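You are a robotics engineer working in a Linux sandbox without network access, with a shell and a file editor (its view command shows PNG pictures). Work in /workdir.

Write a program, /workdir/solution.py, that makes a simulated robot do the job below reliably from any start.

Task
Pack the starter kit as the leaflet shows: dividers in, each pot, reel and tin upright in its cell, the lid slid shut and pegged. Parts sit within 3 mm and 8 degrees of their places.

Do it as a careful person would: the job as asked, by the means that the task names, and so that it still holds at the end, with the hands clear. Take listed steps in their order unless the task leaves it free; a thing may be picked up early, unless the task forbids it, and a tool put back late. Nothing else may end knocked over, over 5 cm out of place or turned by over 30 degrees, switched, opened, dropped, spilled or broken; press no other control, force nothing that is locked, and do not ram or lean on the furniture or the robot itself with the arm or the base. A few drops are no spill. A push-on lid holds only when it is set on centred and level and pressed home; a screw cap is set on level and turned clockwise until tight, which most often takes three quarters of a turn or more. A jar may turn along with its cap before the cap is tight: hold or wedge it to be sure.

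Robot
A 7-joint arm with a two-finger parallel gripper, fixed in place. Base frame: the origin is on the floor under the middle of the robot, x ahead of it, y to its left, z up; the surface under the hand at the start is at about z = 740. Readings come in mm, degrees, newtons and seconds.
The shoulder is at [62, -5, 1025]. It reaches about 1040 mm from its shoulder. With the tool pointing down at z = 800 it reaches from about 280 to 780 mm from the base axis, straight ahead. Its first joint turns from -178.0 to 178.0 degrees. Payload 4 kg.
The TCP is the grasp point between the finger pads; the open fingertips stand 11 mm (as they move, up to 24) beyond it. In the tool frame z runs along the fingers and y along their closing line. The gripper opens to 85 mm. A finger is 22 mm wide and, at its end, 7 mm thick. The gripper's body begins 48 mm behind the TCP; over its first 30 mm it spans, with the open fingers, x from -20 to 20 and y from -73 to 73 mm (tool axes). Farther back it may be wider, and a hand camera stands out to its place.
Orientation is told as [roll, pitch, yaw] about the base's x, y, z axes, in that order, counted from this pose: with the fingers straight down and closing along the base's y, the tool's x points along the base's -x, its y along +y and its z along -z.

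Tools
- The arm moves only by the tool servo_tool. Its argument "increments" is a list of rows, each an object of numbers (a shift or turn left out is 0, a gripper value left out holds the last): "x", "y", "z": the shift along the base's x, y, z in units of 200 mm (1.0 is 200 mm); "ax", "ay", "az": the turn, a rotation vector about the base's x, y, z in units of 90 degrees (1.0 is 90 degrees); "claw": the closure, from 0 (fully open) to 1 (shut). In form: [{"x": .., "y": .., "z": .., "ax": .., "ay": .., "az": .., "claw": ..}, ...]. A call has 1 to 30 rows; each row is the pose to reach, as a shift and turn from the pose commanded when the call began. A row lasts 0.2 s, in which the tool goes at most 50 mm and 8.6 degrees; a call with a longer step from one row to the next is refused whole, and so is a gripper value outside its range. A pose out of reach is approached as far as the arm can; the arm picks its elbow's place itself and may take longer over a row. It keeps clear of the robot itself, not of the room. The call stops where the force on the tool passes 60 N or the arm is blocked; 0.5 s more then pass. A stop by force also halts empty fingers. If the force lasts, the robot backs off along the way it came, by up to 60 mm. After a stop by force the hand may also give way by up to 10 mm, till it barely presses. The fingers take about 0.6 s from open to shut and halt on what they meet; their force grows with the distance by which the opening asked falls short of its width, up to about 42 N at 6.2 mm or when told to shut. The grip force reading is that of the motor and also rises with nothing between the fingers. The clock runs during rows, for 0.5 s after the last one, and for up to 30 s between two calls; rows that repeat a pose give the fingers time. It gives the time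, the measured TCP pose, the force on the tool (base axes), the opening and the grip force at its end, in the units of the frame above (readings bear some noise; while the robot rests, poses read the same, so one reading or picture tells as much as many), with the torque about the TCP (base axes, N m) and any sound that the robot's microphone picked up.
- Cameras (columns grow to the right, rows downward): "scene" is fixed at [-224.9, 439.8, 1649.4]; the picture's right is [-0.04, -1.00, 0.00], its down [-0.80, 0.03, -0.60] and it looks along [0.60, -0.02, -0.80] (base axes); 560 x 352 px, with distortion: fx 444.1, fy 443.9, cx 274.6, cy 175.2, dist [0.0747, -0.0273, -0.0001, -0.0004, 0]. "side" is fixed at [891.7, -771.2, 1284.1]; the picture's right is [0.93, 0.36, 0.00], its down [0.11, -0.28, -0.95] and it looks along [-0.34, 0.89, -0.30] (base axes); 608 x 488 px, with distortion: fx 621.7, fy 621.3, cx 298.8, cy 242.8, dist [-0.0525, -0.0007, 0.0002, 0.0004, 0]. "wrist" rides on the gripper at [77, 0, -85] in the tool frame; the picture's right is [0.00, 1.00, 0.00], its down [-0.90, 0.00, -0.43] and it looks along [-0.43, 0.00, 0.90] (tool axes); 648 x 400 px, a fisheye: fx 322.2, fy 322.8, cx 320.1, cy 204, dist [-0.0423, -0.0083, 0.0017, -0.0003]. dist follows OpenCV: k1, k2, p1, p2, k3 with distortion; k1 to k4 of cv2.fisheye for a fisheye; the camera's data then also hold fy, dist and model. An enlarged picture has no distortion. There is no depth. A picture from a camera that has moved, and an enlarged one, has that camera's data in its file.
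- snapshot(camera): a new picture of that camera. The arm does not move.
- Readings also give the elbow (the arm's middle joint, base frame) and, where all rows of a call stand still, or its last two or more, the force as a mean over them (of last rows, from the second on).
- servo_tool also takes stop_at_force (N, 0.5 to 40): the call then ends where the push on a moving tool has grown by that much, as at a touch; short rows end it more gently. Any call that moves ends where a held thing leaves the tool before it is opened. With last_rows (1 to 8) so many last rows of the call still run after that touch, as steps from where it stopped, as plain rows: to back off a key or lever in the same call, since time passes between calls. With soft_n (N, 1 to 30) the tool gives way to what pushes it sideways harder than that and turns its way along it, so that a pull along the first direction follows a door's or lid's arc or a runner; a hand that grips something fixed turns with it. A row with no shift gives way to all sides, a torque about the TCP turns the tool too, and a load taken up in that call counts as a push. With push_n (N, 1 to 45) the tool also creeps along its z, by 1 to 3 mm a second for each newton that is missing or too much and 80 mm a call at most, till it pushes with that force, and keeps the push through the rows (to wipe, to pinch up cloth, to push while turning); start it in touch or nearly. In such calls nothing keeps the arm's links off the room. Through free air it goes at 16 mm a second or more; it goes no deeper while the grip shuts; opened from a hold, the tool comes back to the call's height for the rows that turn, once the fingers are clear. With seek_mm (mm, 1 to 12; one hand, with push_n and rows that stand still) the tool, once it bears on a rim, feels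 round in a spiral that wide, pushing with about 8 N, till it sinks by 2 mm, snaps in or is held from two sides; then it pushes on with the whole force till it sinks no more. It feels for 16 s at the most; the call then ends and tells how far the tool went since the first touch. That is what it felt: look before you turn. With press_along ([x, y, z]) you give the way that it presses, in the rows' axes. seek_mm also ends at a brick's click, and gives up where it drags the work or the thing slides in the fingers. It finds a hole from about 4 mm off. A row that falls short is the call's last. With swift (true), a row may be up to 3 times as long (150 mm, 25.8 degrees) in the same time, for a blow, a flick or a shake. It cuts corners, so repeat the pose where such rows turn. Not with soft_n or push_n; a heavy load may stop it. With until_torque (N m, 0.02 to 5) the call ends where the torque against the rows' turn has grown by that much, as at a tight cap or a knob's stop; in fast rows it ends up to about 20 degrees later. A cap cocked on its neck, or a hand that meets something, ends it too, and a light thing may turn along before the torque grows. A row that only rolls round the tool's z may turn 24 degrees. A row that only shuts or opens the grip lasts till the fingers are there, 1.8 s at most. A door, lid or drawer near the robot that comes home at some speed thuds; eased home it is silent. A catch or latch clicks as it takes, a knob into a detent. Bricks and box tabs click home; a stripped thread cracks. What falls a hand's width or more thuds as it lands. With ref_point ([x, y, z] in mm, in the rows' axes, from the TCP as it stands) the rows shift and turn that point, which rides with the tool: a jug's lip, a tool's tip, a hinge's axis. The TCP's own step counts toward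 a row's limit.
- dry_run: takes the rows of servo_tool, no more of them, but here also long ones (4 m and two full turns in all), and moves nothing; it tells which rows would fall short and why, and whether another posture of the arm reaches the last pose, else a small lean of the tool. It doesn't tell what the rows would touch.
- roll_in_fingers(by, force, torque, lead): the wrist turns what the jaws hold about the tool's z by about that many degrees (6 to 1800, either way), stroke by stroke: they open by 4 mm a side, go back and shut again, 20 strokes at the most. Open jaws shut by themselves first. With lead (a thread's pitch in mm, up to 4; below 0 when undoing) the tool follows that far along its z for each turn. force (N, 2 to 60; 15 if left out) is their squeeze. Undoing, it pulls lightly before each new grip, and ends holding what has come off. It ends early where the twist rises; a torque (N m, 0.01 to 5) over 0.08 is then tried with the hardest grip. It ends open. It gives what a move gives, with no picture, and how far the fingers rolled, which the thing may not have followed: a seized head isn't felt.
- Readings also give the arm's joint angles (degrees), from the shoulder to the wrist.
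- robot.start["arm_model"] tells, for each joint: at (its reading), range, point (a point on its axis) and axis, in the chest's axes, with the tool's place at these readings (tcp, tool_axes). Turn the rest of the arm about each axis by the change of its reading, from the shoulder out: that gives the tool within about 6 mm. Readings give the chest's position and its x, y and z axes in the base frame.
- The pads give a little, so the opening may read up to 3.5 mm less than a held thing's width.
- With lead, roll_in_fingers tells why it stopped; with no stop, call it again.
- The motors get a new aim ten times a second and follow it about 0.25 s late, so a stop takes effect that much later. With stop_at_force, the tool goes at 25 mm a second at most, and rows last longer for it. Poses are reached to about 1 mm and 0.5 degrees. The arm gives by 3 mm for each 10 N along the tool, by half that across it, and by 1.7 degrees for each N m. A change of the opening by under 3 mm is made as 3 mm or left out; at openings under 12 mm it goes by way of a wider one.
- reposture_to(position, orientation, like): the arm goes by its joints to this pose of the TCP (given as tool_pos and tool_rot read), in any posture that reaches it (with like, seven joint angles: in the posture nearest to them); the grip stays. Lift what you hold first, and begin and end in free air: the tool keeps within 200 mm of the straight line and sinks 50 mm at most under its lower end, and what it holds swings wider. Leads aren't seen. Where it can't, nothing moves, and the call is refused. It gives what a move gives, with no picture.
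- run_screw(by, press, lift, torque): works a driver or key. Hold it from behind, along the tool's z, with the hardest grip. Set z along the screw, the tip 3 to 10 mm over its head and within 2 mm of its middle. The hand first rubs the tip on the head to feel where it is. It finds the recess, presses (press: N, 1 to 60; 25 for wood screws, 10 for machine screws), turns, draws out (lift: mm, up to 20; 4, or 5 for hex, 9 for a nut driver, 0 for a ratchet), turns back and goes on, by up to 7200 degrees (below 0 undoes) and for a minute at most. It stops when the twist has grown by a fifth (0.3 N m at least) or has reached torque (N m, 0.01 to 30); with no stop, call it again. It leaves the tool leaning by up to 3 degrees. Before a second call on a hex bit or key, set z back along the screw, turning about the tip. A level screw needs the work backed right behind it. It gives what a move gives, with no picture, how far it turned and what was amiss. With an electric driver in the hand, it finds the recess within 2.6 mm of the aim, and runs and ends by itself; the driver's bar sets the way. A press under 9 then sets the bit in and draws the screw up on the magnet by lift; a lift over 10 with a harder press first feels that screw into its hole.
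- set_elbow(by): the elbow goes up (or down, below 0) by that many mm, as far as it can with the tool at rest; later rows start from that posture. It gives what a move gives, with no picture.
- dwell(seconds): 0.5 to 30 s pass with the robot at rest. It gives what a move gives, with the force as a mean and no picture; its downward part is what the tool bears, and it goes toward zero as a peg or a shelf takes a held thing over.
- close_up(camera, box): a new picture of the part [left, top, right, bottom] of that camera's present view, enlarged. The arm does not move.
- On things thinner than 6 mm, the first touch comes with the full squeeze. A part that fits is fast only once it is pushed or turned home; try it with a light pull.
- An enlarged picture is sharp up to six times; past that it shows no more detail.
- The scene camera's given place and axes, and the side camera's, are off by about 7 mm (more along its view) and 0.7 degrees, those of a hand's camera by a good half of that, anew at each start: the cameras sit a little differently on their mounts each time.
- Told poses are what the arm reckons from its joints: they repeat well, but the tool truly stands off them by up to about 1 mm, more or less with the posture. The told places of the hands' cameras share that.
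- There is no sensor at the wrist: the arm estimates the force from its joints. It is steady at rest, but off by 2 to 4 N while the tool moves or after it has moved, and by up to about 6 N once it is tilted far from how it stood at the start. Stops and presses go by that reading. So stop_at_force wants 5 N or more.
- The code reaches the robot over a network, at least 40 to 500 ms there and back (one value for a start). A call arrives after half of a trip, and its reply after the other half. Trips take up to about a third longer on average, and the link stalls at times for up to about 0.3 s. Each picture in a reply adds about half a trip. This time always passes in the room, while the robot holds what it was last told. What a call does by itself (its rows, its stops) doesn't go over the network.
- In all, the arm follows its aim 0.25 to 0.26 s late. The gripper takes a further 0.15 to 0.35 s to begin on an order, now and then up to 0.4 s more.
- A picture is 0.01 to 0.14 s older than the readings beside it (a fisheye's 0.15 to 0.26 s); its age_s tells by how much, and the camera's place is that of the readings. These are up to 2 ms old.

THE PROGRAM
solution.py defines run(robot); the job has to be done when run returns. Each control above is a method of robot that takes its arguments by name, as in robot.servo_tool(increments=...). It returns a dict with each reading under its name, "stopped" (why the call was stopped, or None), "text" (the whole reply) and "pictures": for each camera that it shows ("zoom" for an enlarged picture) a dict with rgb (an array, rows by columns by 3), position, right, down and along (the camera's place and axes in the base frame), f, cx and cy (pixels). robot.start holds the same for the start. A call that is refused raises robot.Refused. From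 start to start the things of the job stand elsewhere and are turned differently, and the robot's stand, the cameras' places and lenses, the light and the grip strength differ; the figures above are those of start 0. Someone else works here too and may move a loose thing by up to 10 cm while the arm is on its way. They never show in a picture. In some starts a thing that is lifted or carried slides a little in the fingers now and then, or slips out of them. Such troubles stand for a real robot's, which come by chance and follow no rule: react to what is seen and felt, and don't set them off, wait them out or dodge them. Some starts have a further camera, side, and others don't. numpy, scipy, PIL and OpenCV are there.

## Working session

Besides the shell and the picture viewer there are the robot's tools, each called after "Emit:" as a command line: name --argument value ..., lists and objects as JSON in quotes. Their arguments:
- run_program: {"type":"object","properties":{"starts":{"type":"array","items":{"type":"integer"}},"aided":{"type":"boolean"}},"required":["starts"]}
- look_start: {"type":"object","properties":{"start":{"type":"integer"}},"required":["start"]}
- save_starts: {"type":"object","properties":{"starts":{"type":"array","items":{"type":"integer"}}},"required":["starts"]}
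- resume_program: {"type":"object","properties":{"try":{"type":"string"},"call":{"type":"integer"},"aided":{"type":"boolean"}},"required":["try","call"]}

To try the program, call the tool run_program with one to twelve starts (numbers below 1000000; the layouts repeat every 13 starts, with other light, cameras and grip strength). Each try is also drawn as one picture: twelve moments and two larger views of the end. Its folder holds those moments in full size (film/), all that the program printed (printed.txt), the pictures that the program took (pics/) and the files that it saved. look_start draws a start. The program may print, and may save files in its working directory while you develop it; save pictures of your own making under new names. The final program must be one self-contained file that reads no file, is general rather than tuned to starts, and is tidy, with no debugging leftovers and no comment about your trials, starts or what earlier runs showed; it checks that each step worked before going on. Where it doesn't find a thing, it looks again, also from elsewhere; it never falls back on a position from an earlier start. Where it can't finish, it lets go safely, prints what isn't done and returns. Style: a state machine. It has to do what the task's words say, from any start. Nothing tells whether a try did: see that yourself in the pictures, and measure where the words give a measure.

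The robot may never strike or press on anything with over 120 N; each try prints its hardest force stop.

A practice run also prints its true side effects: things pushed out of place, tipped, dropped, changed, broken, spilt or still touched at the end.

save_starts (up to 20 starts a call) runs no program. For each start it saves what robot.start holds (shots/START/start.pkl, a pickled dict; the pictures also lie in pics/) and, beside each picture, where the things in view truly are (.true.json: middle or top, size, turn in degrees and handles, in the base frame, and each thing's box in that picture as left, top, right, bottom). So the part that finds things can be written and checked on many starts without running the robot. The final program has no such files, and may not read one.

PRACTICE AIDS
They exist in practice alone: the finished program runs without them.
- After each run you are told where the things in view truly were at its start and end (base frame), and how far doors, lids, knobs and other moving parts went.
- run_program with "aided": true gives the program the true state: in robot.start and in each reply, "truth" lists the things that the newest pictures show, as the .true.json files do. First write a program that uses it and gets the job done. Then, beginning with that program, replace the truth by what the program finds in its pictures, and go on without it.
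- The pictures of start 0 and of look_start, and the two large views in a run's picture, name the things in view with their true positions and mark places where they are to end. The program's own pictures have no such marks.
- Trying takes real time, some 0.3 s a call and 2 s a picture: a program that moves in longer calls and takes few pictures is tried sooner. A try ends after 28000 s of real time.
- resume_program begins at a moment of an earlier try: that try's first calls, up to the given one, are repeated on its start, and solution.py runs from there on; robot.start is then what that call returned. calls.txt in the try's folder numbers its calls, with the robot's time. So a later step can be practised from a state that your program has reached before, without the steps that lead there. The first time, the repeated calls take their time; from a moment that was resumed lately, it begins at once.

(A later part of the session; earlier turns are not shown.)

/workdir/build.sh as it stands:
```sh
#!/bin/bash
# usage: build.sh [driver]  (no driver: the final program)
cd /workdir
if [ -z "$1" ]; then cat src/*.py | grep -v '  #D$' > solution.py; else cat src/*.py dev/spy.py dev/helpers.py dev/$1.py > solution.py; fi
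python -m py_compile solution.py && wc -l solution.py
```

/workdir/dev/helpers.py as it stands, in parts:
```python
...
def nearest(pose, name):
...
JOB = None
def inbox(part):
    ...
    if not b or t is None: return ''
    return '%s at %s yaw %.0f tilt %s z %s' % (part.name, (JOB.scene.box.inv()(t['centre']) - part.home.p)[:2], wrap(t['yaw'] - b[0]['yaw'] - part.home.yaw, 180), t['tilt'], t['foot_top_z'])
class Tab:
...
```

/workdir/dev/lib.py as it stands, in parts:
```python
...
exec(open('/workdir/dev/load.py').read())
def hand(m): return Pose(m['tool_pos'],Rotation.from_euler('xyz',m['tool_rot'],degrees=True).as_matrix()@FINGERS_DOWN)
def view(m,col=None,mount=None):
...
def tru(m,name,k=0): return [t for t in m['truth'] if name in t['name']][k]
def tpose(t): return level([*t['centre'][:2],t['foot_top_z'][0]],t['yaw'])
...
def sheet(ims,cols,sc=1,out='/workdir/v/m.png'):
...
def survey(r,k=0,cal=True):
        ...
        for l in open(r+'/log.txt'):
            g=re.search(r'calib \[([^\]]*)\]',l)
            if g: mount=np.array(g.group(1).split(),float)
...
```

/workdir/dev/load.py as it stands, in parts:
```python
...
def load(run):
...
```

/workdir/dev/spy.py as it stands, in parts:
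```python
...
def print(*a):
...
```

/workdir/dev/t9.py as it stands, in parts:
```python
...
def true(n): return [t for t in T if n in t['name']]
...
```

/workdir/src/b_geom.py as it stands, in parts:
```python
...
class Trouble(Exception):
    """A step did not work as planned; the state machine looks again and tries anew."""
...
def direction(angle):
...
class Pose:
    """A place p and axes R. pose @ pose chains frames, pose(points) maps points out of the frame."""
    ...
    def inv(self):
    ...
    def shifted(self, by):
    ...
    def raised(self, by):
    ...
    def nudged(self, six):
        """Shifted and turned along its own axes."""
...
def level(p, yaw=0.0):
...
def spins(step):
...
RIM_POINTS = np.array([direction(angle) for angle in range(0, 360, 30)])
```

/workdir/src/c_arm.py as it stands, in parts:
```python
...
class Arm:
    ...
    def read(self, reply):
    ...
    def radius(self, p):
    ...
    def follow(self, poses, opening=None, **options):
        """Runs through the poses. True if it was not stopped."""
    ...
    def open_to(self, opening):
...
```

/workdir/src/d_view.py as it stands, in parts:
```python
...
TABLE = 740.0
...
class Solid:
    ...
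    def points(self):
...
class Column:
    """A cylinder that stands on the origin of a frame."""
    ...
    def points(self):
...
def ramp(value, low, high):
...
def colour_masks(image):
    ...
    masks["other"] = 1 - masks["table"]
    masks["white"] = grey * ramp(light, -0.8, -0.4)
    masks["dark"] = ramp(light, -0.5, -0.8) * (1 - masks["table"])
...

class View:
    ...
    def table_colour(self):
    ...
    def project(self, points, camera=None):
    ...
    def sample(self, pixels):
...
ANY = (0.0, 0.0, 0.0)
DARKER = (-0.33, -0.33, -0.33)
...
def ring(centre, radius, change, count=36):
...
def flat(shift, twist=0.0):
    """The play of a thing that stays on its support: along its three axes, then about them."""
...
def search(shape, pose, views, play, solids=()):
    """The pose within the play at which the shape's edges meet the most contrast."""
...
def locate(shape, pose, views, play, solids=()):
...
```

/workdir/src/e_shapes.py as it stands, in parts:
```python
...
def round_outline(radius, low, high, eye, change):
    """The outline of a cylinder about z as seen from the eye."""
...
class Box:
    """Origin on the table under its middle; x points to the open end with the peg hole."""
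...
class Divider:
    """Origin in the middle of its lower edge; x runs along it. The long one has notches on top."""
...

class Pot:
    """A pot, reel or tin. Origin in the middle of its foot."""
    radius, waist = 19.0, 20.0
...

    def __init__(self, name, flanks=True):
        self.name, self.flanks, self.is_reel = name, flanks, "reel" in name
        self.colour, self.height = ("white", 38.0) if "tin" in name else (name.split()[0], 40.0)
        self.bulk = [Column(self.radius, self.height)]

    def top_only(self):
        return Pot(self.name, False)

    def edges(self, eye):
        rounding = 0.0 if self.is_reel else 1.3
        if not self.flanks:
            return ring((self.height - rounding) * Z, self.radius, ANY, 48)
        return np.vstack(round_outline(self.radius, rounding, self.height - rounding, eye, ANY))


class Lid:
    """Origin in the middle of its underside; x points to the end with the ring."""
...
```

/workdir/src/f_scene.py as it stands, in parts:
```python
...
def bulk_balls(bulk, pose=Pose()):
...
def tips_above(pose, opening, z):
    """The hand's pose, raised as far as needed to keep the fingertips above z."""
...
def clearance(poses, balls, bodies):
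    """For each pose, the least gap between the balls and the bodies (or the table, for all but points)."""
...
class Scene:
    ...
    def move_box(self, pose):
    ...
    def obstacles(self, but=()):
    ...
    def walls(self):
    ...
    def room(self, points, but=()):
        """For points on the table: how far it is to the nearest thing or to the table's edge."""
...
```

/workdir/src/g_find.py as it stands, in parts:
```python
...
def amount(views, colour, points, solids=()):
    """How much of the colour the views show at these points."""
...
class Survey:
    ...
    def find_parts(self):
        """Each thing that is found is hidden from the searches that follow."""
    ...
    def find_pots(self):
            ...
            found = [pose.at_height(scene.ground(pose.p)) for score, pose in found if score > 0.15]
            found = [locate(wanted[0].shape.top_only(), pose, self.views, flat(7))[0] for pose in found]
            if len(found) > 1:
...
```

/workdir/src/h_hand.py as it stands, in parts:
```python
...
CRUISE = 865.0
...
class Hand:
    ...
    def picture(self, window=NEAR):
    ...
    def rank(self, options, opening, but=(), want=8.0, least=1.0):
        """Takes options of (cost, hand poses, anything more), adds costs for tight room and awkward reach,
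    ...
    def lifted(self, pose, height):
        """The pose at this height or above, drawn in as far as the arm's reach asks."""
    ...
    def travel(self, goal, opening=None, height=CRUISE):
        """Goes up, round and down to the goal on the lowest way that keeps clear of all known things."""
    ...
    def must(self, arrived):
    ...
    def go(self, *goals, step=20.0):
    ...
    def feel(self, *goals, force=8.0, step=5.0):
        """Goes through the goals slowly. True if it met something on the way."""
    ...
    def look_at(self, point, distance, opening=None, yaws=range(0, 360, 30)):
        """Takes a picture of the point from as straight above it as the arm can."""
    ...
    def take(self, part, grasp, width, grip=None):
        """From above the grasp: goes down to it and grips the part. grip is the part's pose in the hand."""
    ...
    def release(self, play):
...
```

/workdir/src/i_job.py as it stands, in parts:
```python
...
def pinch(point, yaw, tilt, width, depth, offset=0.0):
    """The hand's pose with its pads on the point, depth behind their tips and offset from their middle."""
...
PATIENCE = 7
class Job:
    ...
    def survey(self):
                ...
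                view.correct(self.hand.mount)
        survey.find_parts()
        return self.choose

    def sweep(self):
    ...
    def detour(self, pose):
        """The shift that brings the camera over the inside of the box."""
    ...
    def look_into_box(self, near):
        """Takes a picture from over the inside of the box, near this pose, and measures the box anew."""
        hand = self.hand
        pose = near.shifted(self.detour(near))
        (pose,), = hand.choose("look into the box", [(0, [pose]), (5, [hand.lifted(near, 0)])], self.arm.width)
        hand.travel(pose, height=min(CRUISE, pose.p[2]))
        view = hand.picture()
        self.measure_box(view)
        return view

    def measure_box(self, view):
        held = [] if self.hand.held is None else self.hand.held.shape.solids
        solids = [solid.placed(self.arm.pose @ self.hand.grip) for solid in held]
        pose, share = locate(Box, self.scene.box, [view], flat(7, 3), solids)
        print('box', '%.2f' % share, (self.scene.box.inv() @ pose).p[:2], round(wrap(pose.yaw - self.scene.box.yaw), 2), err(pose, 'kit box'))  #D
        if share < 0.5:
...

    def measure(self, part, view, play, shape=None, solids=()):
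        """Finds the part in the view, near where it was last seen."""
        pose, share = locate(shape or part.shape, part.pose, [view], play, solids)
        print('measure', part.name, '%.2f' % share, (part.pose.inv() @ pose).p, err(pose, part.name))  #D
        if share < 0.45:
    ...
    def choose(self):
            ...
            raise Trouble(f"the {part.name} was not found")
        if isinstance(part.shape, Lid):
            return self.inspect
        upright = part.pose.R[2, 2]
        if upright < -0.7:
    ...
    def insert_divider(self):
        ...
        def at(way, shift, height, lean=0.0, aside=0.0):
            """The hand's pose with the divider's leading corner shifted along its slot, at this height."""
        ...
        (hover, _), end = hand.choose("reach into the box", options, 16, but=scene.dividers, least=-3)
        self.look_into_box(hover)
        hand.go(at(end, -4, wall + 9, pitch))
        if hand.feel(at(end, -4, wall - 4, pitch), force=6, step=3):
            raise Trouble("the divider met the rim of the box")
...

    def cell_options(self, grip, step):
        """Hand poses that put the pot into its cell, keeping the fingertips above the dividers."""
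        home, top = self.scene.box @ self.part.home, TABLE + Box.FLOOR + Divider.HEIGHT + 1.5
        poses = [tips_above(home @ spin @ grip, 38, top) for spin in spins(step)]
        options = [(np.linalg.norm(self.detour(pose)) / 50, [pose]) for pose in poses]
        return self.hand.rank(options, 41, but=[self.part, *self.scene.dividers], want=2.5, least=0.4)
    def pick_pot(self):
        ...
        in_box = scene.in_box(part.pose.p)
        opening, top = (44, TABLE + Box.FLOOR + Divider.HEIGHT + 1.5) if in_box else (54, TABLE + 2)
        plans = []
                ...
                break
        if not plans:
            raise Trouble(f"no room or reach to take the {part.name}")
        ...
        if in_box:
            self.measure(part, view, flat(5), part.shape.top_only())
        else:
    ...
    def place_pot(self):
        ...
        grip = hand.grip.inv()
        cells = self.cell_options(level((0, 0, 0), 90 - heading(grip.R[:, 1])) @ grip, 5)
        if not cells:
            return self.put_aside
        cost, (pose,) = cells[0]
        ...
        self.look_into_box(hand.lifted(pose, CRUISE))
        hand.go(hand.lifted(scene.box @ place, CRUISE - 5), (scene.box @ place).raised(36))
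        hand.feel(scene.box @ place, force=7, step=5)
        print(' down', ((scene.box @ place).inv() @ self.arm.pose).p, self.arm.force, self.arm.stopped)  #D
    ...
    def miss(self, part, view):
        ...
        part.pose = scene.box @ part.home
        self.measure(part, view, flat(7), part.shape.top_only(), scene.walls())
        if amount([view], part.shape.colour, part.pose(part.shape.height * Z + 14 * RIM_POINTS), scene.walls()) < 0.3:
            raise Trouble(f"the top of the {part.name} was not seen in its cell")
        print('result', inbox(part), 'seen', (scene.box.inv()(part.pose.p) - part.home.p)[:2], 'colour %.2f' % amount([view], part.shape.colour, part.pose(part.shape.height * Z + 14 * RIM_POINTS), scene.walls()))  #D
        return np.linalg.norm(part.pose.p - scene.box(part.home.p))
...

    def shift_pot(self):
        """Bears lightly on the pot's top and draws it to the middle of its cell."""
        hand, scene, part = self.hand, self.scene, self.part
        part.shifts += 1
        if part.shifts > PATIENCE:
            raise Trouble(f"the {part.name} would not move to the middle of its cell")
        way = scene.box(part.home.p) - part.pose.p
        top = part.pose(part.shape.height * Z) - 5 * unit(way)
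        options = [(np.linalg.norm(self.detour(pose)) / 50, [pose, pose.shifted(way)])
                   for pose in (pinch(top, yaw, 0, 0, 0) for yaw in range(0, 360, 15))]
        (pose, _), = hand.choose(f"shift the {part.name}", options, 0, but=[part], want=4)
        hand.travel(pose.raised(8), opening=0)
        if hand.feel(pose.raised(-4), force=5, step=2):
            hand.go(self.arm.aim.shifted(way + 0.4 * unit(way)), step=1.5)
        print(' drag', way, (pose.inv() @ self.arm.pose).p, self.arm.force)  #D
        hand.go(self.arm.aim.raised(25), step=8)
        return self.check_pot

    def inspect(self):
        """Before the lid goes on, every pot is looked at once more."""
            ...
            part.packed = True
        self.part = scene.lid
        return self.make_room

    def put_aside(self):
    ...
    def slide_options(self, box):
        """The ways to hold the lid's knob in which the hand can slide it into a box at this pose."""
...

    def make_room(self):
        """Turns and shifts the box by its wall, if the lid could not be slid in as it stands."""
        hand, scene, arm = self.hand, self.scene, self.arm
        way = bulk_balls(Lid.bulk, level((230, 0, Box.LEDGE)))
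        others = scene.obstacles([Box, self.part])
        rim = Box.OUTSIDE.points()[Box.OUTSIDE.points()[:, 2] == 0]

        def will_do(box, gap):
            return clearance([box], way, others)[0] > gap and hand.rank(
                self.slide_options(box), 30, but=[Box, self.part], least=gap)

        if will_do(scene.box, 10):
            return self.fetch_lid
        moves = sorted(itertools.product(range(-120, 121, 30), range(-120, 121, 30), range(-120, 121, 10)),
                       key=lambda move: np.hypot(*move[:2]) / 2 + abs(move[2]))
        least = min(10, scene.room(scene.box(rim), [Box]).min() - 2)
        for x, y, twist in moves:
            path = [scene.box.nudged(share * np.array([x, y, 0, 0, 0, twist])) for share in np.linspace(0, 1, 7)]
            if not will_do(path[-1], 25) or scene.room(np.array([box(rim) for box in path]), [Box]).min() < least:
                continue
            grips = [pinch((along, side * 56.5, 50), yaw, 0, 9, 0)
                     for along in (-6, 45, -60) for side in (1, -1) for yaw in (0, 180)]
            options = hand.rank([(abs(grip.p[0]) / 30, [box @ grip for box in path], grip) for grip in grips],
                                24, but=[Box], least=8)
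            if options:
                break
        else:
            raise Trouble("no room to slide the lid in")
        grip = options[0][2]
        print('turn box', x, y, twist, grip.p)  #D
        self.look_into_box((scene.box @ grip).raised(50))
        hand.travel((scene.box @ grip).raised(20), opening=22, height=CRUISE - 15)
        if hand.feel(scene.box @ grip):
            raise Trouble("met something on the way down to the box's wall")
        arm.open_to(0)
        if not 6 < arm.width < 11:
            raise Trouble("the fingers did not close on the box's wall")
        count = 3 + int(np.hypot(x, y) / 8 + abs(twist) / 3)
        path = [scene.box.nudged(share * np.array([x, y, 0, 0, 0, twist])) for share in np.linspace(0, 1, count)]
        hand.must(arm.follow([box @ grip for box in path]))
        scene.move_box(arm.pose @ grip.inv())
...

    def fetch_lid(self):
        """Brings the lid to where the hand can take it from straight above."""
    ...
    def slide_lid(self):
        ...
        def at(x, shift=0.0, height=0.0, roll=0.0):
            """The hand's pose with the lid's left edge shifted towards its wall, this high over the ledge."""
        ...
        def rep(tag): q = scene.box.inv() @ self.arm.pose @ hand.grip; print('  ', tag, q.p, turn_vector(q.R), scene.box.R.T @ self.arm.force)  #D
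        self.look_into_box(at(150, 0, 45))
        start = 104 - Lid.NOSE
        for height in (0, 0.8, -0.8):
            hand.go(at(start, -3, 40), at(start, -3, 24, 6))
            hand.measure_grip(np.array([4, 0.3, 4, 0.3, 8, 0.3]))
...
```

```bash
cd /workdir; grep -v -E "found|== |stop:" runs/017_start53/log.txt | cut -c1-190 | tail -60; ls runs/017_start53 runs/017_start53/pics | head -30; cat dev/load.py
```

```text
[305 594s] result purple pot at [-0.3  2.5] yaw 31 tilt 0 z [748.0, 788.0] seen [-0.8  2.2] colour 0.81
[305 594s] measure green pot 1.00 [-1.5  1.4  0. ] err [-0.9  0.3  0. ] -18.4
[305 594s] result green pot at [-0.7  1.8] yaw 19 tilt 0 z [748.0, 788.0] seen [-1.5  1.4] colour 0.90
[305 594s] measure yellow pot 1.00 [-1.9 -0.9  0. ] err [-1.   0.1  0. ] 30.6
[305 594s] result yellow pot at [-1.1 -0.3] yaw -30 tilt 0 z [748.0, 788.0] seen [-1.9 -0.9] colour 0.87
[305 594s] measure red pot 0.93 [-1.8 -1.6  0. ] err [-0.7  0.7  0. ] 23.6
[305 594s] result red pot at [-0.9 -1.6] yaw -23 tilt 0 z [748.0, 788.0] seen [-1.8 -1.6] colour 0.92
[305 594s] measure clasp tin 0.46 [-0.1  4.3  0. ] err [0.4 0.9 0. ] -65.4
[305 594s] result clasp tin at [0.4 3.4] yaw 66 tilt 0 z [748.0, 786.0] seen [-0.1  4.3] colour 0.92
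[307 596s] box 1.00 [0.  0.1] 0.05 err [-0.4  0.5  0. ] 0.6
[307 596s] measure clasp tin 0.48 [-0.2  4.1  0. ] err [0.3 1.  0. ] -65.4
[307 596s] result clasp tin at [0.3 3.3] yaw 66 tilt 0 z [748.0, 786.0] seen [-0.2  4.1] colour 0.92
[310 606s]  drag [-2.9 -3.   0. ] [-3.3 -2.7 -0.3] [-1.2 -1.1 -0.6]
[313 609s] box 1.00 [-0.  -0.1] -0.05 err [-0.5  0.5  0. ] 0.5
[313 609s] measure clasp tin 0.83 [0.2 2.9 0. ] err [-0.5 -0.2  0. ] -65.5
[313 609s] result clasp tin at [0.4 3.5] yaw 66 tilt 0 z [748.0, 786.0] seen [0.2 2.9] colour 0.90
[316 615s]  drag [-2.3 -1.9  0. ] [-2.3 -3.  -0.5] [-0.3  0.6  1. ]
[319 619s] box 1.00 [-0.1 -0.2] -0.04 err [-0.7  0.4  0. ] 0.5
[319 619s] measure clasp tin 0.79 [0.2 2.2 0. ] err [-0.3  0.2  0. ] -65.5
[319 619s] result clasp tin at [0.5 2.3] yaw 66 tilt 0 z [748.0, 786.0] seen [0.2 2.2] colour 0.89
[321 622s] box 1.00 [-0.1 -0.1] 0.01 err [-0.8  0.4  0. ] 0.5
[321 622s] measure purple pot 0.96 [-1.  2.  0.] err [-1.2  0.1  0. ] -30.5
[321 622s] result purple pot at [-0.1  2.8] yaw 31 tilt 0 z [748.0, 788.0] seen [-1.  2.] colour 0.92
[321 622s] measure green pot 1.00 [-1.8  1.3  0. ] err [-1.4  0.4  0. ] -18.5
[321 622s] result green pot at [-0.6  2.1] yaw 19 tilt 0 z [748.0, 788.0] seen [-1.8  1.3] colour 0.71
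[321 622s] measure yellow pot 1.00 [-2.  -1.1  0. ] err [-1.5 -0.   0. ] 30.5
[321 622s] result yellow pot at [-1. -0.] yaw -30 tilt 0 z [748.0, 788.0] seen [-2.  -1.1] colour 0.77
[321 622s] measure red pot 1.00 [-1.8 -1.9  0. ] err [-1.1  0.5  0. ] 23.5
[321 622s] result red pot at [-0.7 -1.4] yaw -23 tilt 0 z [748.0, 788.0] seen [-1.8 -1.9] colour 0.91
[321 622s] measure clasp tin 0.76 [-0.7  1.2  0. ] err [-1.7  0.1  0. ] -65.5
[321 622s] result clasp tin at [0.6 2.3] yaw 66 tilt 0 z [748.0, 786.0] seen [-0.7  1.2] colour 0.90
[321 622s] measure blue reel 1.00 [-0.6  1.4  0. ] err [-0.7  0.4  0. ] 15.5
[321 622s] result blue reel at [0.1 1.6] yaw -15 tilt 0 z [748.0, 788.0] seen [-0.6  1.4] colour 0.92
[321 622s] measure white reel 1.00 [-0.3  0.6  0. ] err [-1.2 -0.3  0. ] 1.5
[321 622s] result white reel at [0.4 1.7] yaw -1 tilt 0 z [748.0, 788.0] seen [-0.3  0.6] colour 0.83
[321 622s] measure pink pot 1.00 [-0. -1.  0.] err [-1.4 -0.4  0. ] -12.5
[321 622s] result pink pot at [0.7 0.3] yaw 13 tilt 0 z [748.0, 788.0] seen [-0. -1.] colour 0.92
[321 622s] turn box 0 0 -10 [ -6.  -56.5  74.5]
[323 625s] box 0.94 [0.4 0.4] -0.08 err [-0.3  0.4  0. ] 0.4
[332 639s] box 1.00 [-2.7 -0.3] 2.7 err [-0.9 -0.3  0. ] 0.2
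[334 643s] measure lid 0.88 [-0.3  0.2  0. ] err [ 1.  -0.1  0. ] -0.1
[334 643s] fetch tilt 40 14 [11.9  0.  31.3]
[338 654s] take lid 14.0 [-0.1 -0.4  0. ]
[347 675s] measure lid 0.79 [0.7 0.  0. ] err [ 0.1 -0.5  0. ] -0.3
[350 680s] take lid 14.0 [-0.2  0.1 -0.1]
[353 689s] box 0.98 [ 0.5 -0.1] 0.09 err [-0.7 -0.7  0. ] 0.3
[355 692s]  in hand 0.88 [-1.02, -0.31, -0.11] [-0.02, 0.13, 0.11]
[359 700s]    entered [197.6   0.1  51.7] [-0.   0.   0.1] [-0.3  1.5 -1.6]
[361 710s]    shut [ 1.3 -0.3 52.2] [-0.  -0.1  0. ] [ 4.3 -0.1  0.2]
[365 715s] box 0.99 [-0.3  0.3] -0.05 err [-0.6 -0.3  0. ] 0.2
[365 715s] measure lid 0.69 [-0.1 -0.5  0. ] err [-1.3  1.5  0. ] 0.2
[365 715s] result lid at [ 0.6 -0.4] yaw 0 tilt 0 z [792.0, 816.0] seen [ 1.1 -0.5 52. ]
[367 720s] measure peg 1.00 [-2.4 -1.6  0. ] err [-1.   0.7  0. ] 64.0
[371 730s] take peg 15.6 [-0.   0.2  0.2]
[379 750s] measure peg 0.50 [ 0.  -0.7 -2.9] true [567.0, 146.0, 748.0] yaw -151.0 tilt 91; mine [566.2 146.3 748. ] [0.49, -0.87, 0.0]
[383 762s] take peg 15.6 [ 0.1  0.1 -0.4]
[385 766s] box 0.94 [0.2 0.2] 0.06 err [-0.3 -0.3  0. ] 0.3
[388 776s]    in [110.9   0.3  48.8] tilt 0.2 [ 3.7 -0.6  4.7] [0.5, 0.16, 0.31] None
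[393 788s] press 2.365037103726877 [ 0.3 -1.1  2.8] stopped in row 15: the force on the tool changed by as much as was asked; the commanded pose now lies on the row's line, as far along as t
[395 792s] The kit is packed, shut and pegged.
runs/017_start53:
calls.txt
ck.pkl
film
film.png
log.txt
pics
pics.pkl
printed.txt
solution.py

runs/017_start53/pics:
000_scene.json
000_scene.png
000_side.json
000_side.png
000_wrist.json
000_wrist.png
005_zoom.json
005_zoom.png
008_zoom.json
008_zoom.png
010_zoom.json
010_zoom.png
014_zoom.json
014_zoom.png
017_zoom.json
017_zoom.png
021_zoom.json
021_zoom.png
import pickle,glob,cv2,numpy as np
np.set_printoptions(suppress=True,precision=2,linewidth=200)
def load(run):
    M=pickle.load(open(f'{run}/pics.pkl','rb'))
    fs=[f for f in sorted(glob.glob(f'{run}/pics/*.png'),key=lambda f:int(f.split('/')[-1].split('_')[0])) if not f.split('/')[-1].startswith('000')]
    assert len(fs)>=len(M),(len(fs),len(M))
    for m,f in zip(M,fs): m['file']=f
    return M
def rgb(m): return cv2.imread(m['file'])[:,:,::-1].copy()
```

```bash
cd /workdir; cat runs/017_start53/printed.txt | tail -20; cat > dev/lay.py <<'EOF'
exec(open('/workdir/dev/lib.py').read())
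import json
for k in range(13):
    T={}
    for f in glob.glob(f'/workdir/shots/{k}/pics/*.true.json'):
        d=json.load(open(f)); d=d if isinstance(d,list) else d['things']
        for t in d: T[(t['name'],tuple(t['centre']))]=t
    b=[t for t in T.values() if t['name']=='kit box'][0]
    B=tpose(b); sh=np.array([60,0,0])
    print(k,'box',b['centre'][:2],b['yaw'],'r',[int(np.hypot(*(B((x,0,0))-sh)[:2])) for x in (0,110,225)],'lid',[(t['centre'][:2],t['yaw']) for t in T.values() if 'sliding' in t['name']])
print(sorted({k[0] for k in T}))
EOF
python dev/lay.py
```

```text
packed 14 troubles 2
0 box [493.0, 476.0] 50.0 r [643, 753, 868] lid [([745.0, 323.0], -46.0)]
1 box [596.0, 362.0] -14.0 r [646, 724, 814] lid [([917.0, 192.0], 165.0)]
2 box [504.0, 472.0] -52.0 r [648, 640, 652] lid [([799.0, 337.0], 137.0)]
3 box [437.0, 300.0] 135.0 r [481, 481, 508] lid [([784.0, 154.0], 125.0)]
4 box [503.0, 519.0] -51.0 r [682, 671, 678] lid [([720.0, 351.0], 138.0)]
5 box [463.0, 376.0] -44.0 r [551, 567, 606] lid [([799.0, 229.0], -44.0)]
6 box [462.0, 365.0] 129.0 r [542, 560, 599] lid [([770.0, 227.0], -50.0)]
7 box [416.0, 370.0] -45.0 r [513, 523, 556] lid [([854.0, 237.0], 98.0)]
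8 box [423.0, 307.0] 45.0 r [475, 585, 699] lid [([872.0, 141.0], -48.0)]
9 box [419.0, 424.0] 43.0 r [555, 664, 779] lid [([756.0, 282.0], -40.0)]
10 box [616.0, 183.0] 113.0 r [585, 586, 609] lid [([827.0, -40.0], -40.0)]
11 box [495.0, 374.0] -52.0 r [573, 579, 606] lid [([846.0, 208.0], -112.0)]
12 box [538.0, 285.0] -40.0 r [556, 601, 665] lid [([954.0, 156.0], 149.0)]
['blue thread reel', 'clasp tin', 'green bead pot', 'kit box', 'locking peg', 'long divider', 'peg block', 'pink bead pot', 'purple bead pot', 'red bead pot', 'short divider', 'sliding lid', 'white thread reel', 'yellow bead pot']
```

View /workdir/runs/017_start53/film.png

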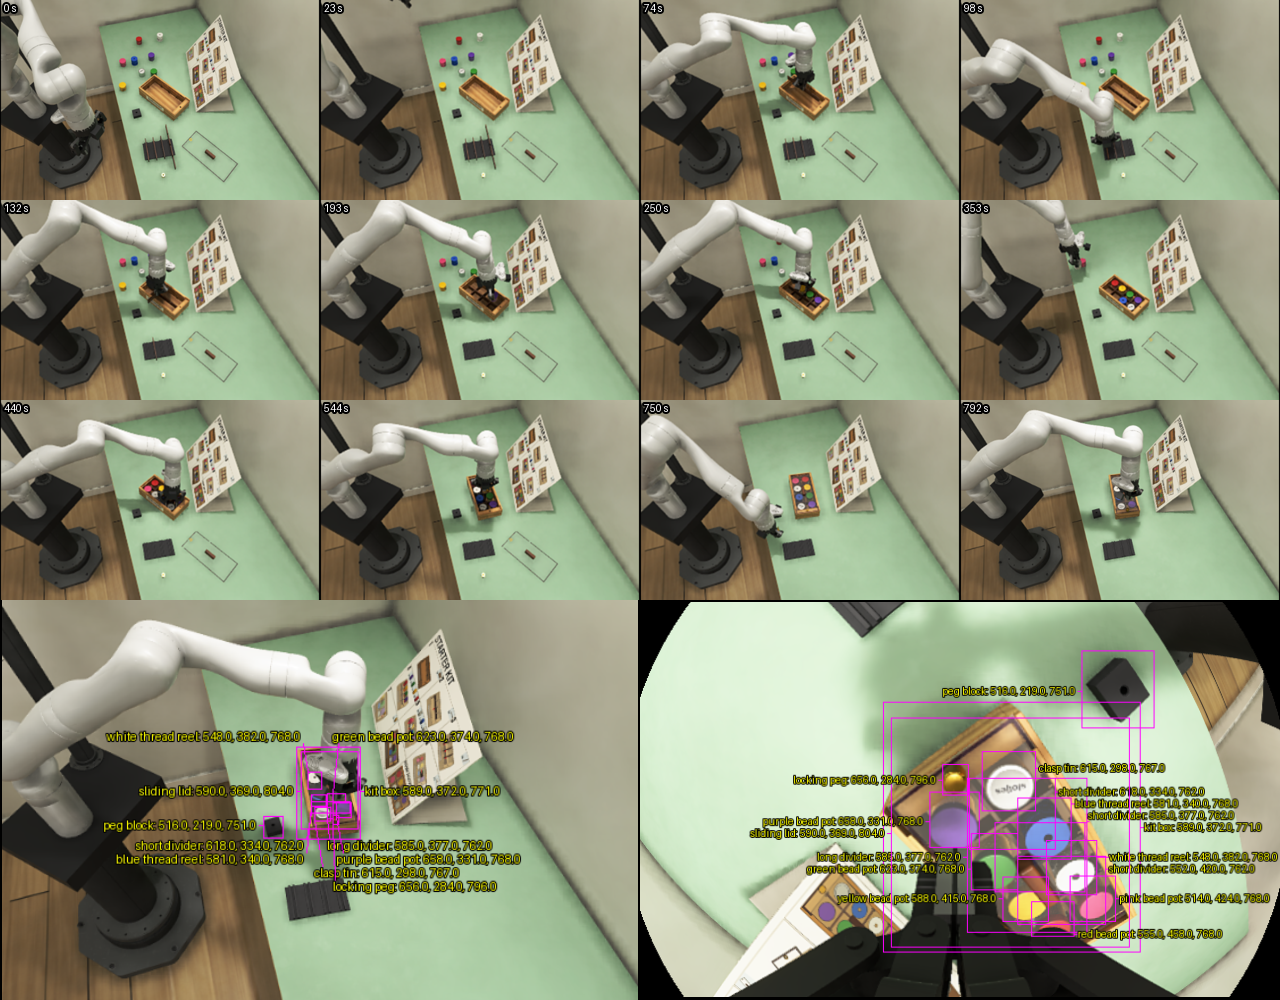

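```bash
cd /workdir; grep -l -E "left the tool|slipped" runs/*/log.txt runs/*/printed.txt 2>/dev/null | tr '\n' ' '; echo; for f in $(grep -l -E "left the tool|slipped" runs/*/log.txt); do echo "## $f"; grep -B2 -A1 -E "slipped" $f | cut -c1-200 | head -24; done | head -120
```

```text
runs/010_start5/log.txt runs/013_start6/log.txt runs/017_start52/log.txt runs/007_start13/printed.txt runs/007_start2/printed.txt runs/007_start6/printed.txt runs/007_start7/printed.txt 
## runs/010_start5/log.txt
    ~~~~~~~~~~~~~~~^^
  File "solution.py", line 757, in check_hold
    raise Trouble(f"the {part.name} slipped out of the fingers")
<run_path>.Trouble: the short divider slipped out of the fingers

## runs/013_start6/log.txt
[124 248s] == place_pot yellow pot
[124 248s] cell 0.2
[125 251s] TROUBLE the yellow pot slipped out of the fingers
[126 253s] == survey yellow pot
--
[165 330s] == place_pot purple pot
[165 330s] cell 1.4
[166 332s] TROUBLE the purple pot slipped out of the fingers
[167 333s] == survey purple pot
## runs/017_start52/log.txt
[227 417s] cell 0.9
[228 418s]   stop: stopped in row 3: the held thing left the tool; the commanded pose is now the measured one
[228 418s] Trouble: the clasp tin slipped out of the fingers.
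[228 418s] == recover clasp tin
```

```bash
cd /workdir; cat > dev/t13.py <<'EOF'
exec(open('/workdir/dev/lib.py').read())
import sys
ims=[]
for r,ns in (('017_start53',(305,307,313,321)),('017_start52',None)):
    M=load('runs/'+r); col=np.median(np.vstack([view(m).table_colour() for m in M[:5]]),0)
    ms=[m for m in M if (m['n'] in ns if ns else m['tag']=='clasp tin' and m['tool_pos'][2]<900)]
    for m in ms[:8]:
        v=view(m,col); t=tru(m,'clasp'); p=v.project(tpose(t)(38*Z)).astype(int)
        if not (60<p[0]<580 and 60<p[1]<480): continue
        im=v.raw[:,:,::-1]; s=int(32*v.focal/np.linalg.norm(v.camera.p-tpose(t)(38*Z)))
        c=cv2.getRectSubPix(np.ascontiguousarray(im),(2*s,2*s),(float(p[0]),float(p[1]))); c=cv2.resize(c,(250,250),interpolation=cv2.INTER_CUBIC)
        cv2.putText(c,str(m['n']),(2,14),0,.5,(0,255,255)); ims.append(c)
sheet(ims,5)
EOF
python dev/t13.py
```

```text
(no output)
```

View /workdir/v/m.png

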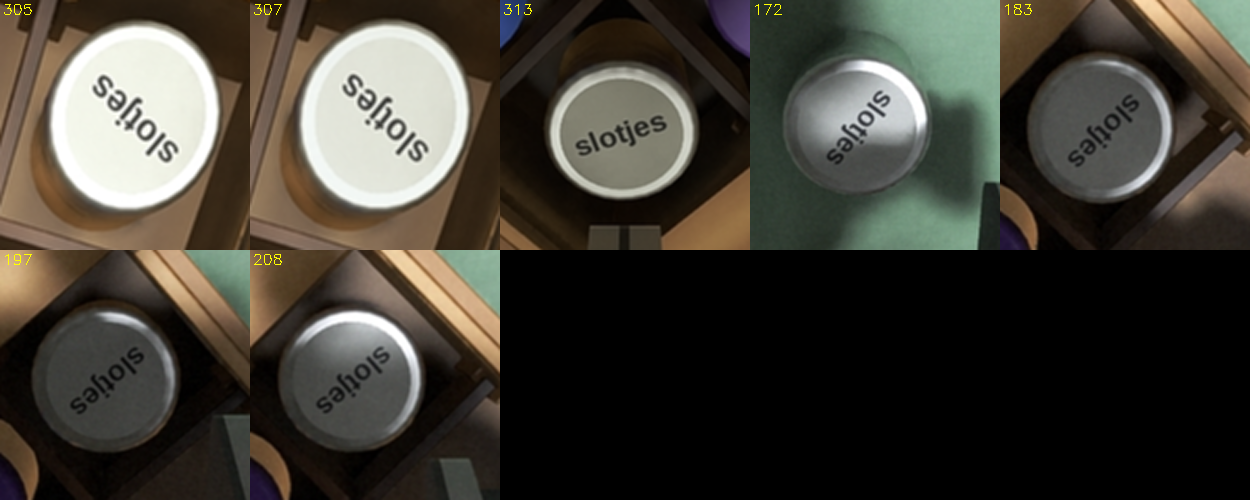

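```bash
cd /workdir; cat > dev/t14.py <<'EOF'
exec(open('/workdir/dev/lib.py').read())
class T:
    solids=[]
    def __init__(s,rs): s.rs=rs
    def edges(s,eye): return np.vstack([ring(z*Z,r,c,48) for r,z,c in s.rs])
import re
def mount_of(r):
    mt=np.zeros(6)
    for l in open(r+'/log.txt'):
        g=re.search(r'calib \[([^\]]*)\]',l)
        if g: mt=np.array(g.group(1).split(),float)
    return mt
rs=np.arange(13,21.1,0.5)
print(rs)
for r,ns in (('017_start53',(305,307,313,319,321,365)),('017_start52',(172,183,197,208))):
    M=load('runs/'+r); col=np.median(np.vstack([view(m).table_colour() for m in M[:5]]),0); mt=mount_of('runs/'+r)
    for m in [m for m in M if m['n'] in ns]:
        v=view(m,col,mt); t=tru(m,'clasp'); P=tpose(t)
        out=[]
        for name,sh in (('old',Pot('clasp tin',False)),('a',T([(17.8,38,DARKER)])),('b',T([(17.8,38,DARKER),(15.3,38,ANY)])),('c',T([(18.1,37.7,DARKER),(15.3,38,ANY)]))):
            p,s=locate(sh,P.shifted([2,-2,0]),[v],flat(7)); out.append('%s %.2f %s'%(name,s,(p.p-P.p)[:2].round(1)))
        print(m['n'],' | '.join(out))
        prof=[np.median(v.sample(v.project(p(38*Z+rr*np.array([direction(a) for a in range(0,360,5)])))[None])[0,:,1]) for rr in rs]
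        print('   ',np.round(np.array(prof)*100).astype(int)//100)
EOF
python dev/t14.py
```

```text
[13.  13.5 14.  14.5 15.  15.5 16.  16.5 17.  17.5 18.  18.5 19.  19.5 20.  20.5 21. ]
305 old 0.46 [0.1 0.8] | a 0.94 [-0.5  0.2] | b 0.67 [-0.5  0.2] | c 0.57 [-0.   0.1]
    [244 244 243 244 252 254 255 255 254 215 128  75  74  74  70  72  68]
307 old 0.54 [-0.   0.9] | a 0.98 [-0.5  0.2] | b 0.73 [-0.4  0.2] | c 0.62 [-0.  0.]
    [226 227 226 228 237 243 245 246 245 203 114  67  68  67  65  65  64]
313 old 0.83 [-0.5 -0.3] | a 0.88 [ 0.  -0.2] | b 0.82 [-0.  -0.2] | c 0.84 [-0.  -0.4]
    [125 125 123 125 154 197 199 196 159 109  67  43   9   8   8   8   8]
319 old 0.81 [-0.2  0.1] | a 0.88 [0.3 0.2] | b 0.81 [0.2 0.2] | c 0.74 [0.3 0.4]
    [123 123 121 123 161 186 197 191 164 116  74  45  22   8   7   8   8]
321 old 0.76 [-1.7 -0.4] | a 1.00 [-0.8  0.4] | b 0.95 [-0.8  0.4] | c 0.92 [-0.7  0.1]
    [131 131 131 150 189 202 209 191 179 140  75  34  23  20  19  17  18]
365 old 0.50 [-1.5  0.4] | a 0.81 [ 0.1 -0.2] | b 0.83 [-0.1  0.1] | c 0.79 [-0.1  0.3]
    [138 137 135 150 167 190 203 205 187 126 104  85  76  74  73  74  74]
172 old 0.84 [0.1 0.1] | a 0.73 [-0.5  0.9] | b 0.59 [0.1 0.7] | c 0.71 [-0.1  0.9]
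    [104 100  99  94  86  80  83  81  79  79  75  63  61  59  56  57  56]
183 old 0.91 [-0.9  1. ] | a 0.90 [-1.3  1.9] | b 0.75 [-1.1  1.5] | c 0.72 [-1.1  1.8]
    [80 79 79 77 76 85 87 97 94 71 59 43 19 12 10 11 11]
197 old 0.88 [-0.6  0. ] | a 0.75 [-1.4  0.5] | b 0.71 [-0.9  0.2] | c 0.65 [-1.3 -0.1]
    [64 64 64 62 62 60 57 56 59 58 48 34 13  7  6  6  6]
208 old 0.80 [-0.4  1.3] | a 0.85 [-1.3  1.5] | b 0.78 [-1.   1.6] | c 0.79 [-1.   1.6]
    [ 78  79  79  77  90 116 129 145 133  73  59  42  14  11  10  13  12]
```

```bash
cd /workdir; python - <<'EOF'
import re
def sub(path, old, new, count=1):
    s=open(path).read(); assert old in s, (path, old); open(path,'w').write(s.replace(old,new,count))
# --- shapes: tops
sub('src/e_shapes.py','''    def __init__(self, name, flanks=True):
        self.name, self.flanks, self.is_reel = name, flanks, "reel" in name
        self.colour, self.height = ("white", 38.0) if "tin" in name else (name.split()[0], 40.0)
        self.bulk = [Column(self.radius, self.height)]

    def top_only(self):
        return Pot(self.name, False)

    def edges(self, eye):
        rounding = 0.0 if self.is_reel else 1.3
        if not self.flanks:
            return ring((self.height - rounding) * Z, self.radius, ANY, 48)
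        return np.vstack(round_outline(self.radius, rounding, self.height - rounding, eye, ANY))
''','''    def __init__(self, name):
        self.is_reel, self.is_tin = "reel" in name, "tin" in name
        self.colour, self.height = ("white", 38.0) if self.is_tin else (name.split()[0], 40.0)
        self.rounding = 0.0 if self.is_reel else 1.3
        self.bulk = [Column(self.radius, self.height)]
        self.tops = [Rim(self.radius, self.height - self.rounding, ANY)] + [Rim(17.8, self.height, DARKER)] * self.is_tin

    def edges(self, eye):
        return np.vstack(round_outline(self.radius, self.rounding, self.height - self.rounding, eye, ANY))
''')
sub('src/e_shapes.py','''class Pot:
''','''class Rim:
    """The edge round a pot's top: all that shows of it in its cell."""
    solids = []

    def __init__(self, radius, height, change):
        self.rows = ring(height * Z, radius, change, 48)

    def edges(self, eye):
        return self.rows


class Pot:
''')
sub('src/g_find.py','wanted[0].shape.top_only()','wanted[0].shape.tops[0]')
sub('src/d_view.py','''    masks["white"] = grey''','''    masks["grey"] = grey * ramp(light, -1.7, -1.3)
    masks["white"] = grey''')
p='src/i_job.py'
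sub(p,'''    def measure(self, part, view, play, shape=None, solids=()):
        """Finds the part in the view, near where it was last seen."""
        pose, share = locate(shape or part.shape, part.pose, [view], play, solids)
''','''    def measure(self, part, view, play, shapes=None, solids=()):
        """Finds the part in the view, near where it was last seen."""
        pose, share = max((locate(shape, part.pose, [view], play, solids) for shape in shapes or [part.shape]),
                          key=lambda found: found[1])
''')
sub(p,'self.measure(part, view, flat(5), part.shape.top_only())','self.measure(part, view, flat(5), part.shape.tops)')
sub(p,'''        self.measure(part, view, flat(7), part.shape.top_only(), scene.walls())
        if amount([view], part.shape.colour, part.pose(part.shape.height * Z + 14 * RIM_POINTS), scene.walls()) < 0.3:
''','''        self.measure(part, view, flat(7), part.shape.tops, scene.walls())
        colour = part.shape.colour.replace("white", "grey")
        if amount([view], colour, part.pose(part.shape.height * Z + 14 * RIM_POINTS), scene.walls()) < 0.3:
''')
sub(p,"'colour %.2f' % amount([view], part.shape.colour, part.pose","'colour %.2f' % amount([view], colour, part.pose")
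sub(p,'''        pose = near.shifted(self.detour(near))
        (pose,), = hand.choose("look into the box", [(0, [pose]), (5, [hand.lifted(near, 0)])], self.arm.width)
        hand.travel(pose, height=min(CRUISE, pose.p[2]))
        view = hand.picture()
        self.measure_box(view)
        return view

    def measure_box(self, view):
''','''        options = hand.rank([(0, [near.shifted(self.detour(near))])], self.arm.width)
        if options:
            hand.travel(options[0][1][0], height=min(CRUISE, near.p[2]))
            view = hand.picture()
        else:
            view = hand.look_at(self.scene.box(self.part.home.p * [0.8, 0.5, 0] + 45 * Z), 190)
        self.measure_box(view)
        return view

    def measure_box(self, view, play=flat(7, 3)):
''')
sub(p,'''        pose, share = locate(Box, self.scene.box, [view], flat(7, 3), solids)
''','''        pose, share = locate(Box, self.scene.box, [view], play, solids)
        if self.hand.held: print('held', held_error(self.hand))  #D
''')
sub(p,'''        self.look_into_box(hover)
        hand.go(at(end, -4, wall + 9, pitch))
''','''        self.look_into_box(hover)
        hand.travel(at(end, -4, wall + 9, pitch), height=hover.p[2] - 5)
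''')
sub(p,'''        hand.go(hand.lifted(scene.box @ place, CRUISE - 5), (scene.box @ place).raised(36))
''','''        hand.travel((scene.box @ place).raised(36), height=CRUISE - 5)
''')
sub(p,'''        self.look_into_box(at(150, 0, 45))
        start = 104 - Lid.NOSE
''','''        self.look_into_box(at(150, 0, 45))
        start = 104 - Lid.NOSE
        hand.travel(at(start, -3, 40), height=CRUISE - 20)
''')
# shift by regrasp
s=open(p).read()
a=s.index('    def shift_pot(self):'); b=s.index('    def inspect(self):')
s=s[:a]+'''    def shift_pot(self):
        """Takes the pot where it stands in its cell and slides it to the middle."""
        hand, scene, part = self.hand, self.scene, self.part
        part.shifts += 1
        if part.shifts > PATIENCE:
            raise Trouble(f"the {part.name} would not move to the middle of its cell")
        way = scene.box(part.home.p) - part.pose.p
        options = [(cost, [part.pose @ spin @ grip, (part.pose @ spin @ grip).shifted(way)])
                   for cost, grip in self.pot_grips(True) for spin in spins(10)]
        (grasp, _), = hand.choose(f"shift the {part.name}", options, 44, but=[part, *scene.dividers], want=2.5, least=0)
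        hand.travel(grasp.raised(30), opening=44)
        hand.take(part, grasp, 38)
        hand.go(self.arm.aim.shifted(way), step=2)
        hand.release(3.8)
        hand.go(self.arm.aim.raised(30), step=8)
        return self.check_pot

'''+s[b:]
s=s.replace('''    def cell_options(self, grip, step):
        """Hand poses that put the pot into its cell, keeping the fingertips above the dividers."""
        home, top = self.scene.box @ self.part.home, TABLE + Box.FLOOR + Divider.HEIGHT + 1.5
        poses = [tips_above(home @ spin @ grip, 38, top) for spin in spins(step)]
''','''    def pot_grips(self, in_box):
        """Ways to hold the pot by its upper end, as (cost, hand pose in the pot's frame), the plainest first."""
        for tilt, offset in itertools.product((0, 10, -10, 20, 30, 40), (0, 4, -4, 7, -7)):
            grip = pinch((self.part.shape.height - 10 + abs(tilt) / 12) * Z, 0, tilt, 38, 4, offset)
            yield abs(tilt) / 8 + abs(offset) / 6, tips_above(grip, 38, Divider.HEIGHT + 1.5 if in_box else 2)

    def cell_options(self, grip):
        """Hand poses that put the pot into its cell, keeping the fingertips above the dividers."""
        home, top = self.scene.box @ self.part.home, TABLE + Box.FLOOR + Divider.HEIGHT + 1.5
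        poses = [tips_above(home @ spin @ grip, 38, top) for spin in spins(5)]
''')
a=s.index("        opening, top = (44, TABLE + Box.FLOOR"); b=s.index("        if not plans:")
s=s[:a]+'''        opening, want, least = (44, 2.5, 0.0) if in_box else (54, 6, 1.5)
        plans = []
        for cost, grip in self.pot_grips(in_box):
            if all(best > cost + 2 for best, _ in plans):
                options = [(cost, [part.pose @ spin @ grip]) for spin in spins(5 if in_box else 15)]
                for cost, (grasp,) in hand.rank(options, opening, but=[part, *scene.dividers], want=want, least=least)[:1]:
                    cells = self.cell_options(grip)
                    plans.append((cost + (cells[0][0] if cells else 20), grasp))
'''+s[b:]
s=s.replace("@ grip, 5)\n        if not cells","@ grip)\n        if not cells")
# make_room first
s=s.replace('''        survey.find_parts()
        return self.choose
''','''        survey.find_parts()
        return self.choose if any(part.packed for part in self.scene.parts) else self.make_room
''')
s=s.replace('''        if isinstance(part.shape, Lid):
            return self.inspect
''','''        if isinstance(part.shape, Lid):
            return self.make_room
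''')
s=s.replace('''        self.part = scene.lid
        return self.make_room
''','''        self.part = scene.lid
        return self.fetch_lid
''')
a=s.index('    def make_room(self):'); b=s.index('    def fetch_lid(self):')
s=s[:a]+'''    def make_room(self):
        """Turns and shifts the box by its wall, if it could not be packed and shut as it stands."""
        hand, scene, arm = self.hand, self.scene, self.arm
        way = bulk_balls(Lid.bulk, level((230, 0, Box.LEDGE)))
        gone = [Box, *scene.parts[:-1]]
        others = scene.obstacles(gone)
        rim = Box.OUTSIDE.points()[Box.OUTSIDE.points()[:, 2] == 0]
        go_on = self.inspect if self.part is scene.lid else self.choose

        def will_do(box, gap):
            return (max(arm.radius(box(part.home.p)) for part in scene.pots) < 735 - 2 * gap
                    and clearance([box], way, others)[0] > gap
                    and hand.rank(self.slide_options(box), 30, but=gone, least=gap))

        def stages(move, count):
            return [scene.box.nudged(share * move) for share in np.linspace(0, 1, count)]

        if will_do(scene.box, 10):
            return go_on
        moves = sorted(itertools.product(range(-150, 151, 25), range(-150, 151, 25), [0], [0], [0], range(-120, 121, 10)),
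                       key=lambda move: np.hypot(*move[:2]) / 2 + abs(move[5]))
        least = min(10, scene.room(scene.box(rim), [Box]).min() - 2)
        grips = [pinch((along, side * 56.5, 50), yaw, 0, 9, 0)
                 for along in (-6, 45, -60) for side in (1, -1) for yaw in (0, 180)]
        for move in np.array(moves, float):
            path = stages(move, 7)
            if will_do(path[-1], 25) and scene.room(np.array([box(rim) for box in path]), [Box]).min() > least:
                options = hand.rank([(abs(grip.p[0]) / 30, [box @ grip for box in path], grip) for grip in grips],
                                    24, but=[Box], least=8)
                if options:
                    break
        else:
            if self.part is scene.lid:
                raise Trouble("no room to slide the lid in")
            print('no move')  #D
            return go_on
        grip = options[0][2]
        print('turn box', move, grip.p)  #D
        self.measure_box(hand.look_at(scene.box(50 * Z), 230))
        hand.travel((scene.box @ grip).raised(20), opening=22)
        if hand.feel(scene.box @ grip):
            raise Trouble("met something on the way down to the box's wall")
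        arm.open_to(0)
        if not 6 < arm.width < 11:
            raise Trouble("the fingers did not close on the box's wall")
        path = stages(move, 3 + int(np.hypot(*move[:2]) / 6 + abs(move[5]) / 2))
        hand.must(arm.follow([box @ grip for box in path]))
        scene.move_box(path[-1])
        arm.open_to(20)
        hand.go(arm.aim.raised(30))
        self.measure_box(hand.look_at(scene.box(50 * Z), 230), flat(14, 8))
        return self.make_room

'''+s[b:]
open(p,'w').write(s)
s=open('dev/helpers.py').read()
s=s.replace("(JOB.scene.box.inv()(t['centre']) - part.home.p)[:2]","(Pose(tpose(b[0]).p, JOB.scene.box.R).inv()(t['centre']) - part.home.p)[:2]")
s+='''def held_error(hand):
    mine = hand.arm.pose @ hand.grip; part = hand.held; c = mine(part.shape.centre if not isinstance(part.shape, Lid) else 12 * Z); t = nearest(Pose(c), part.name)
    return '' if t is None else '%s tool %s tilt %s' % (part.name, hand.arm.pose.R.T @ (np.array(t['centre']) - c), t['tilt'])
'''
open('dev/helpers.py','w').write(s)
EOF
./build.sh drive
```

```text
1929 solution.py
```

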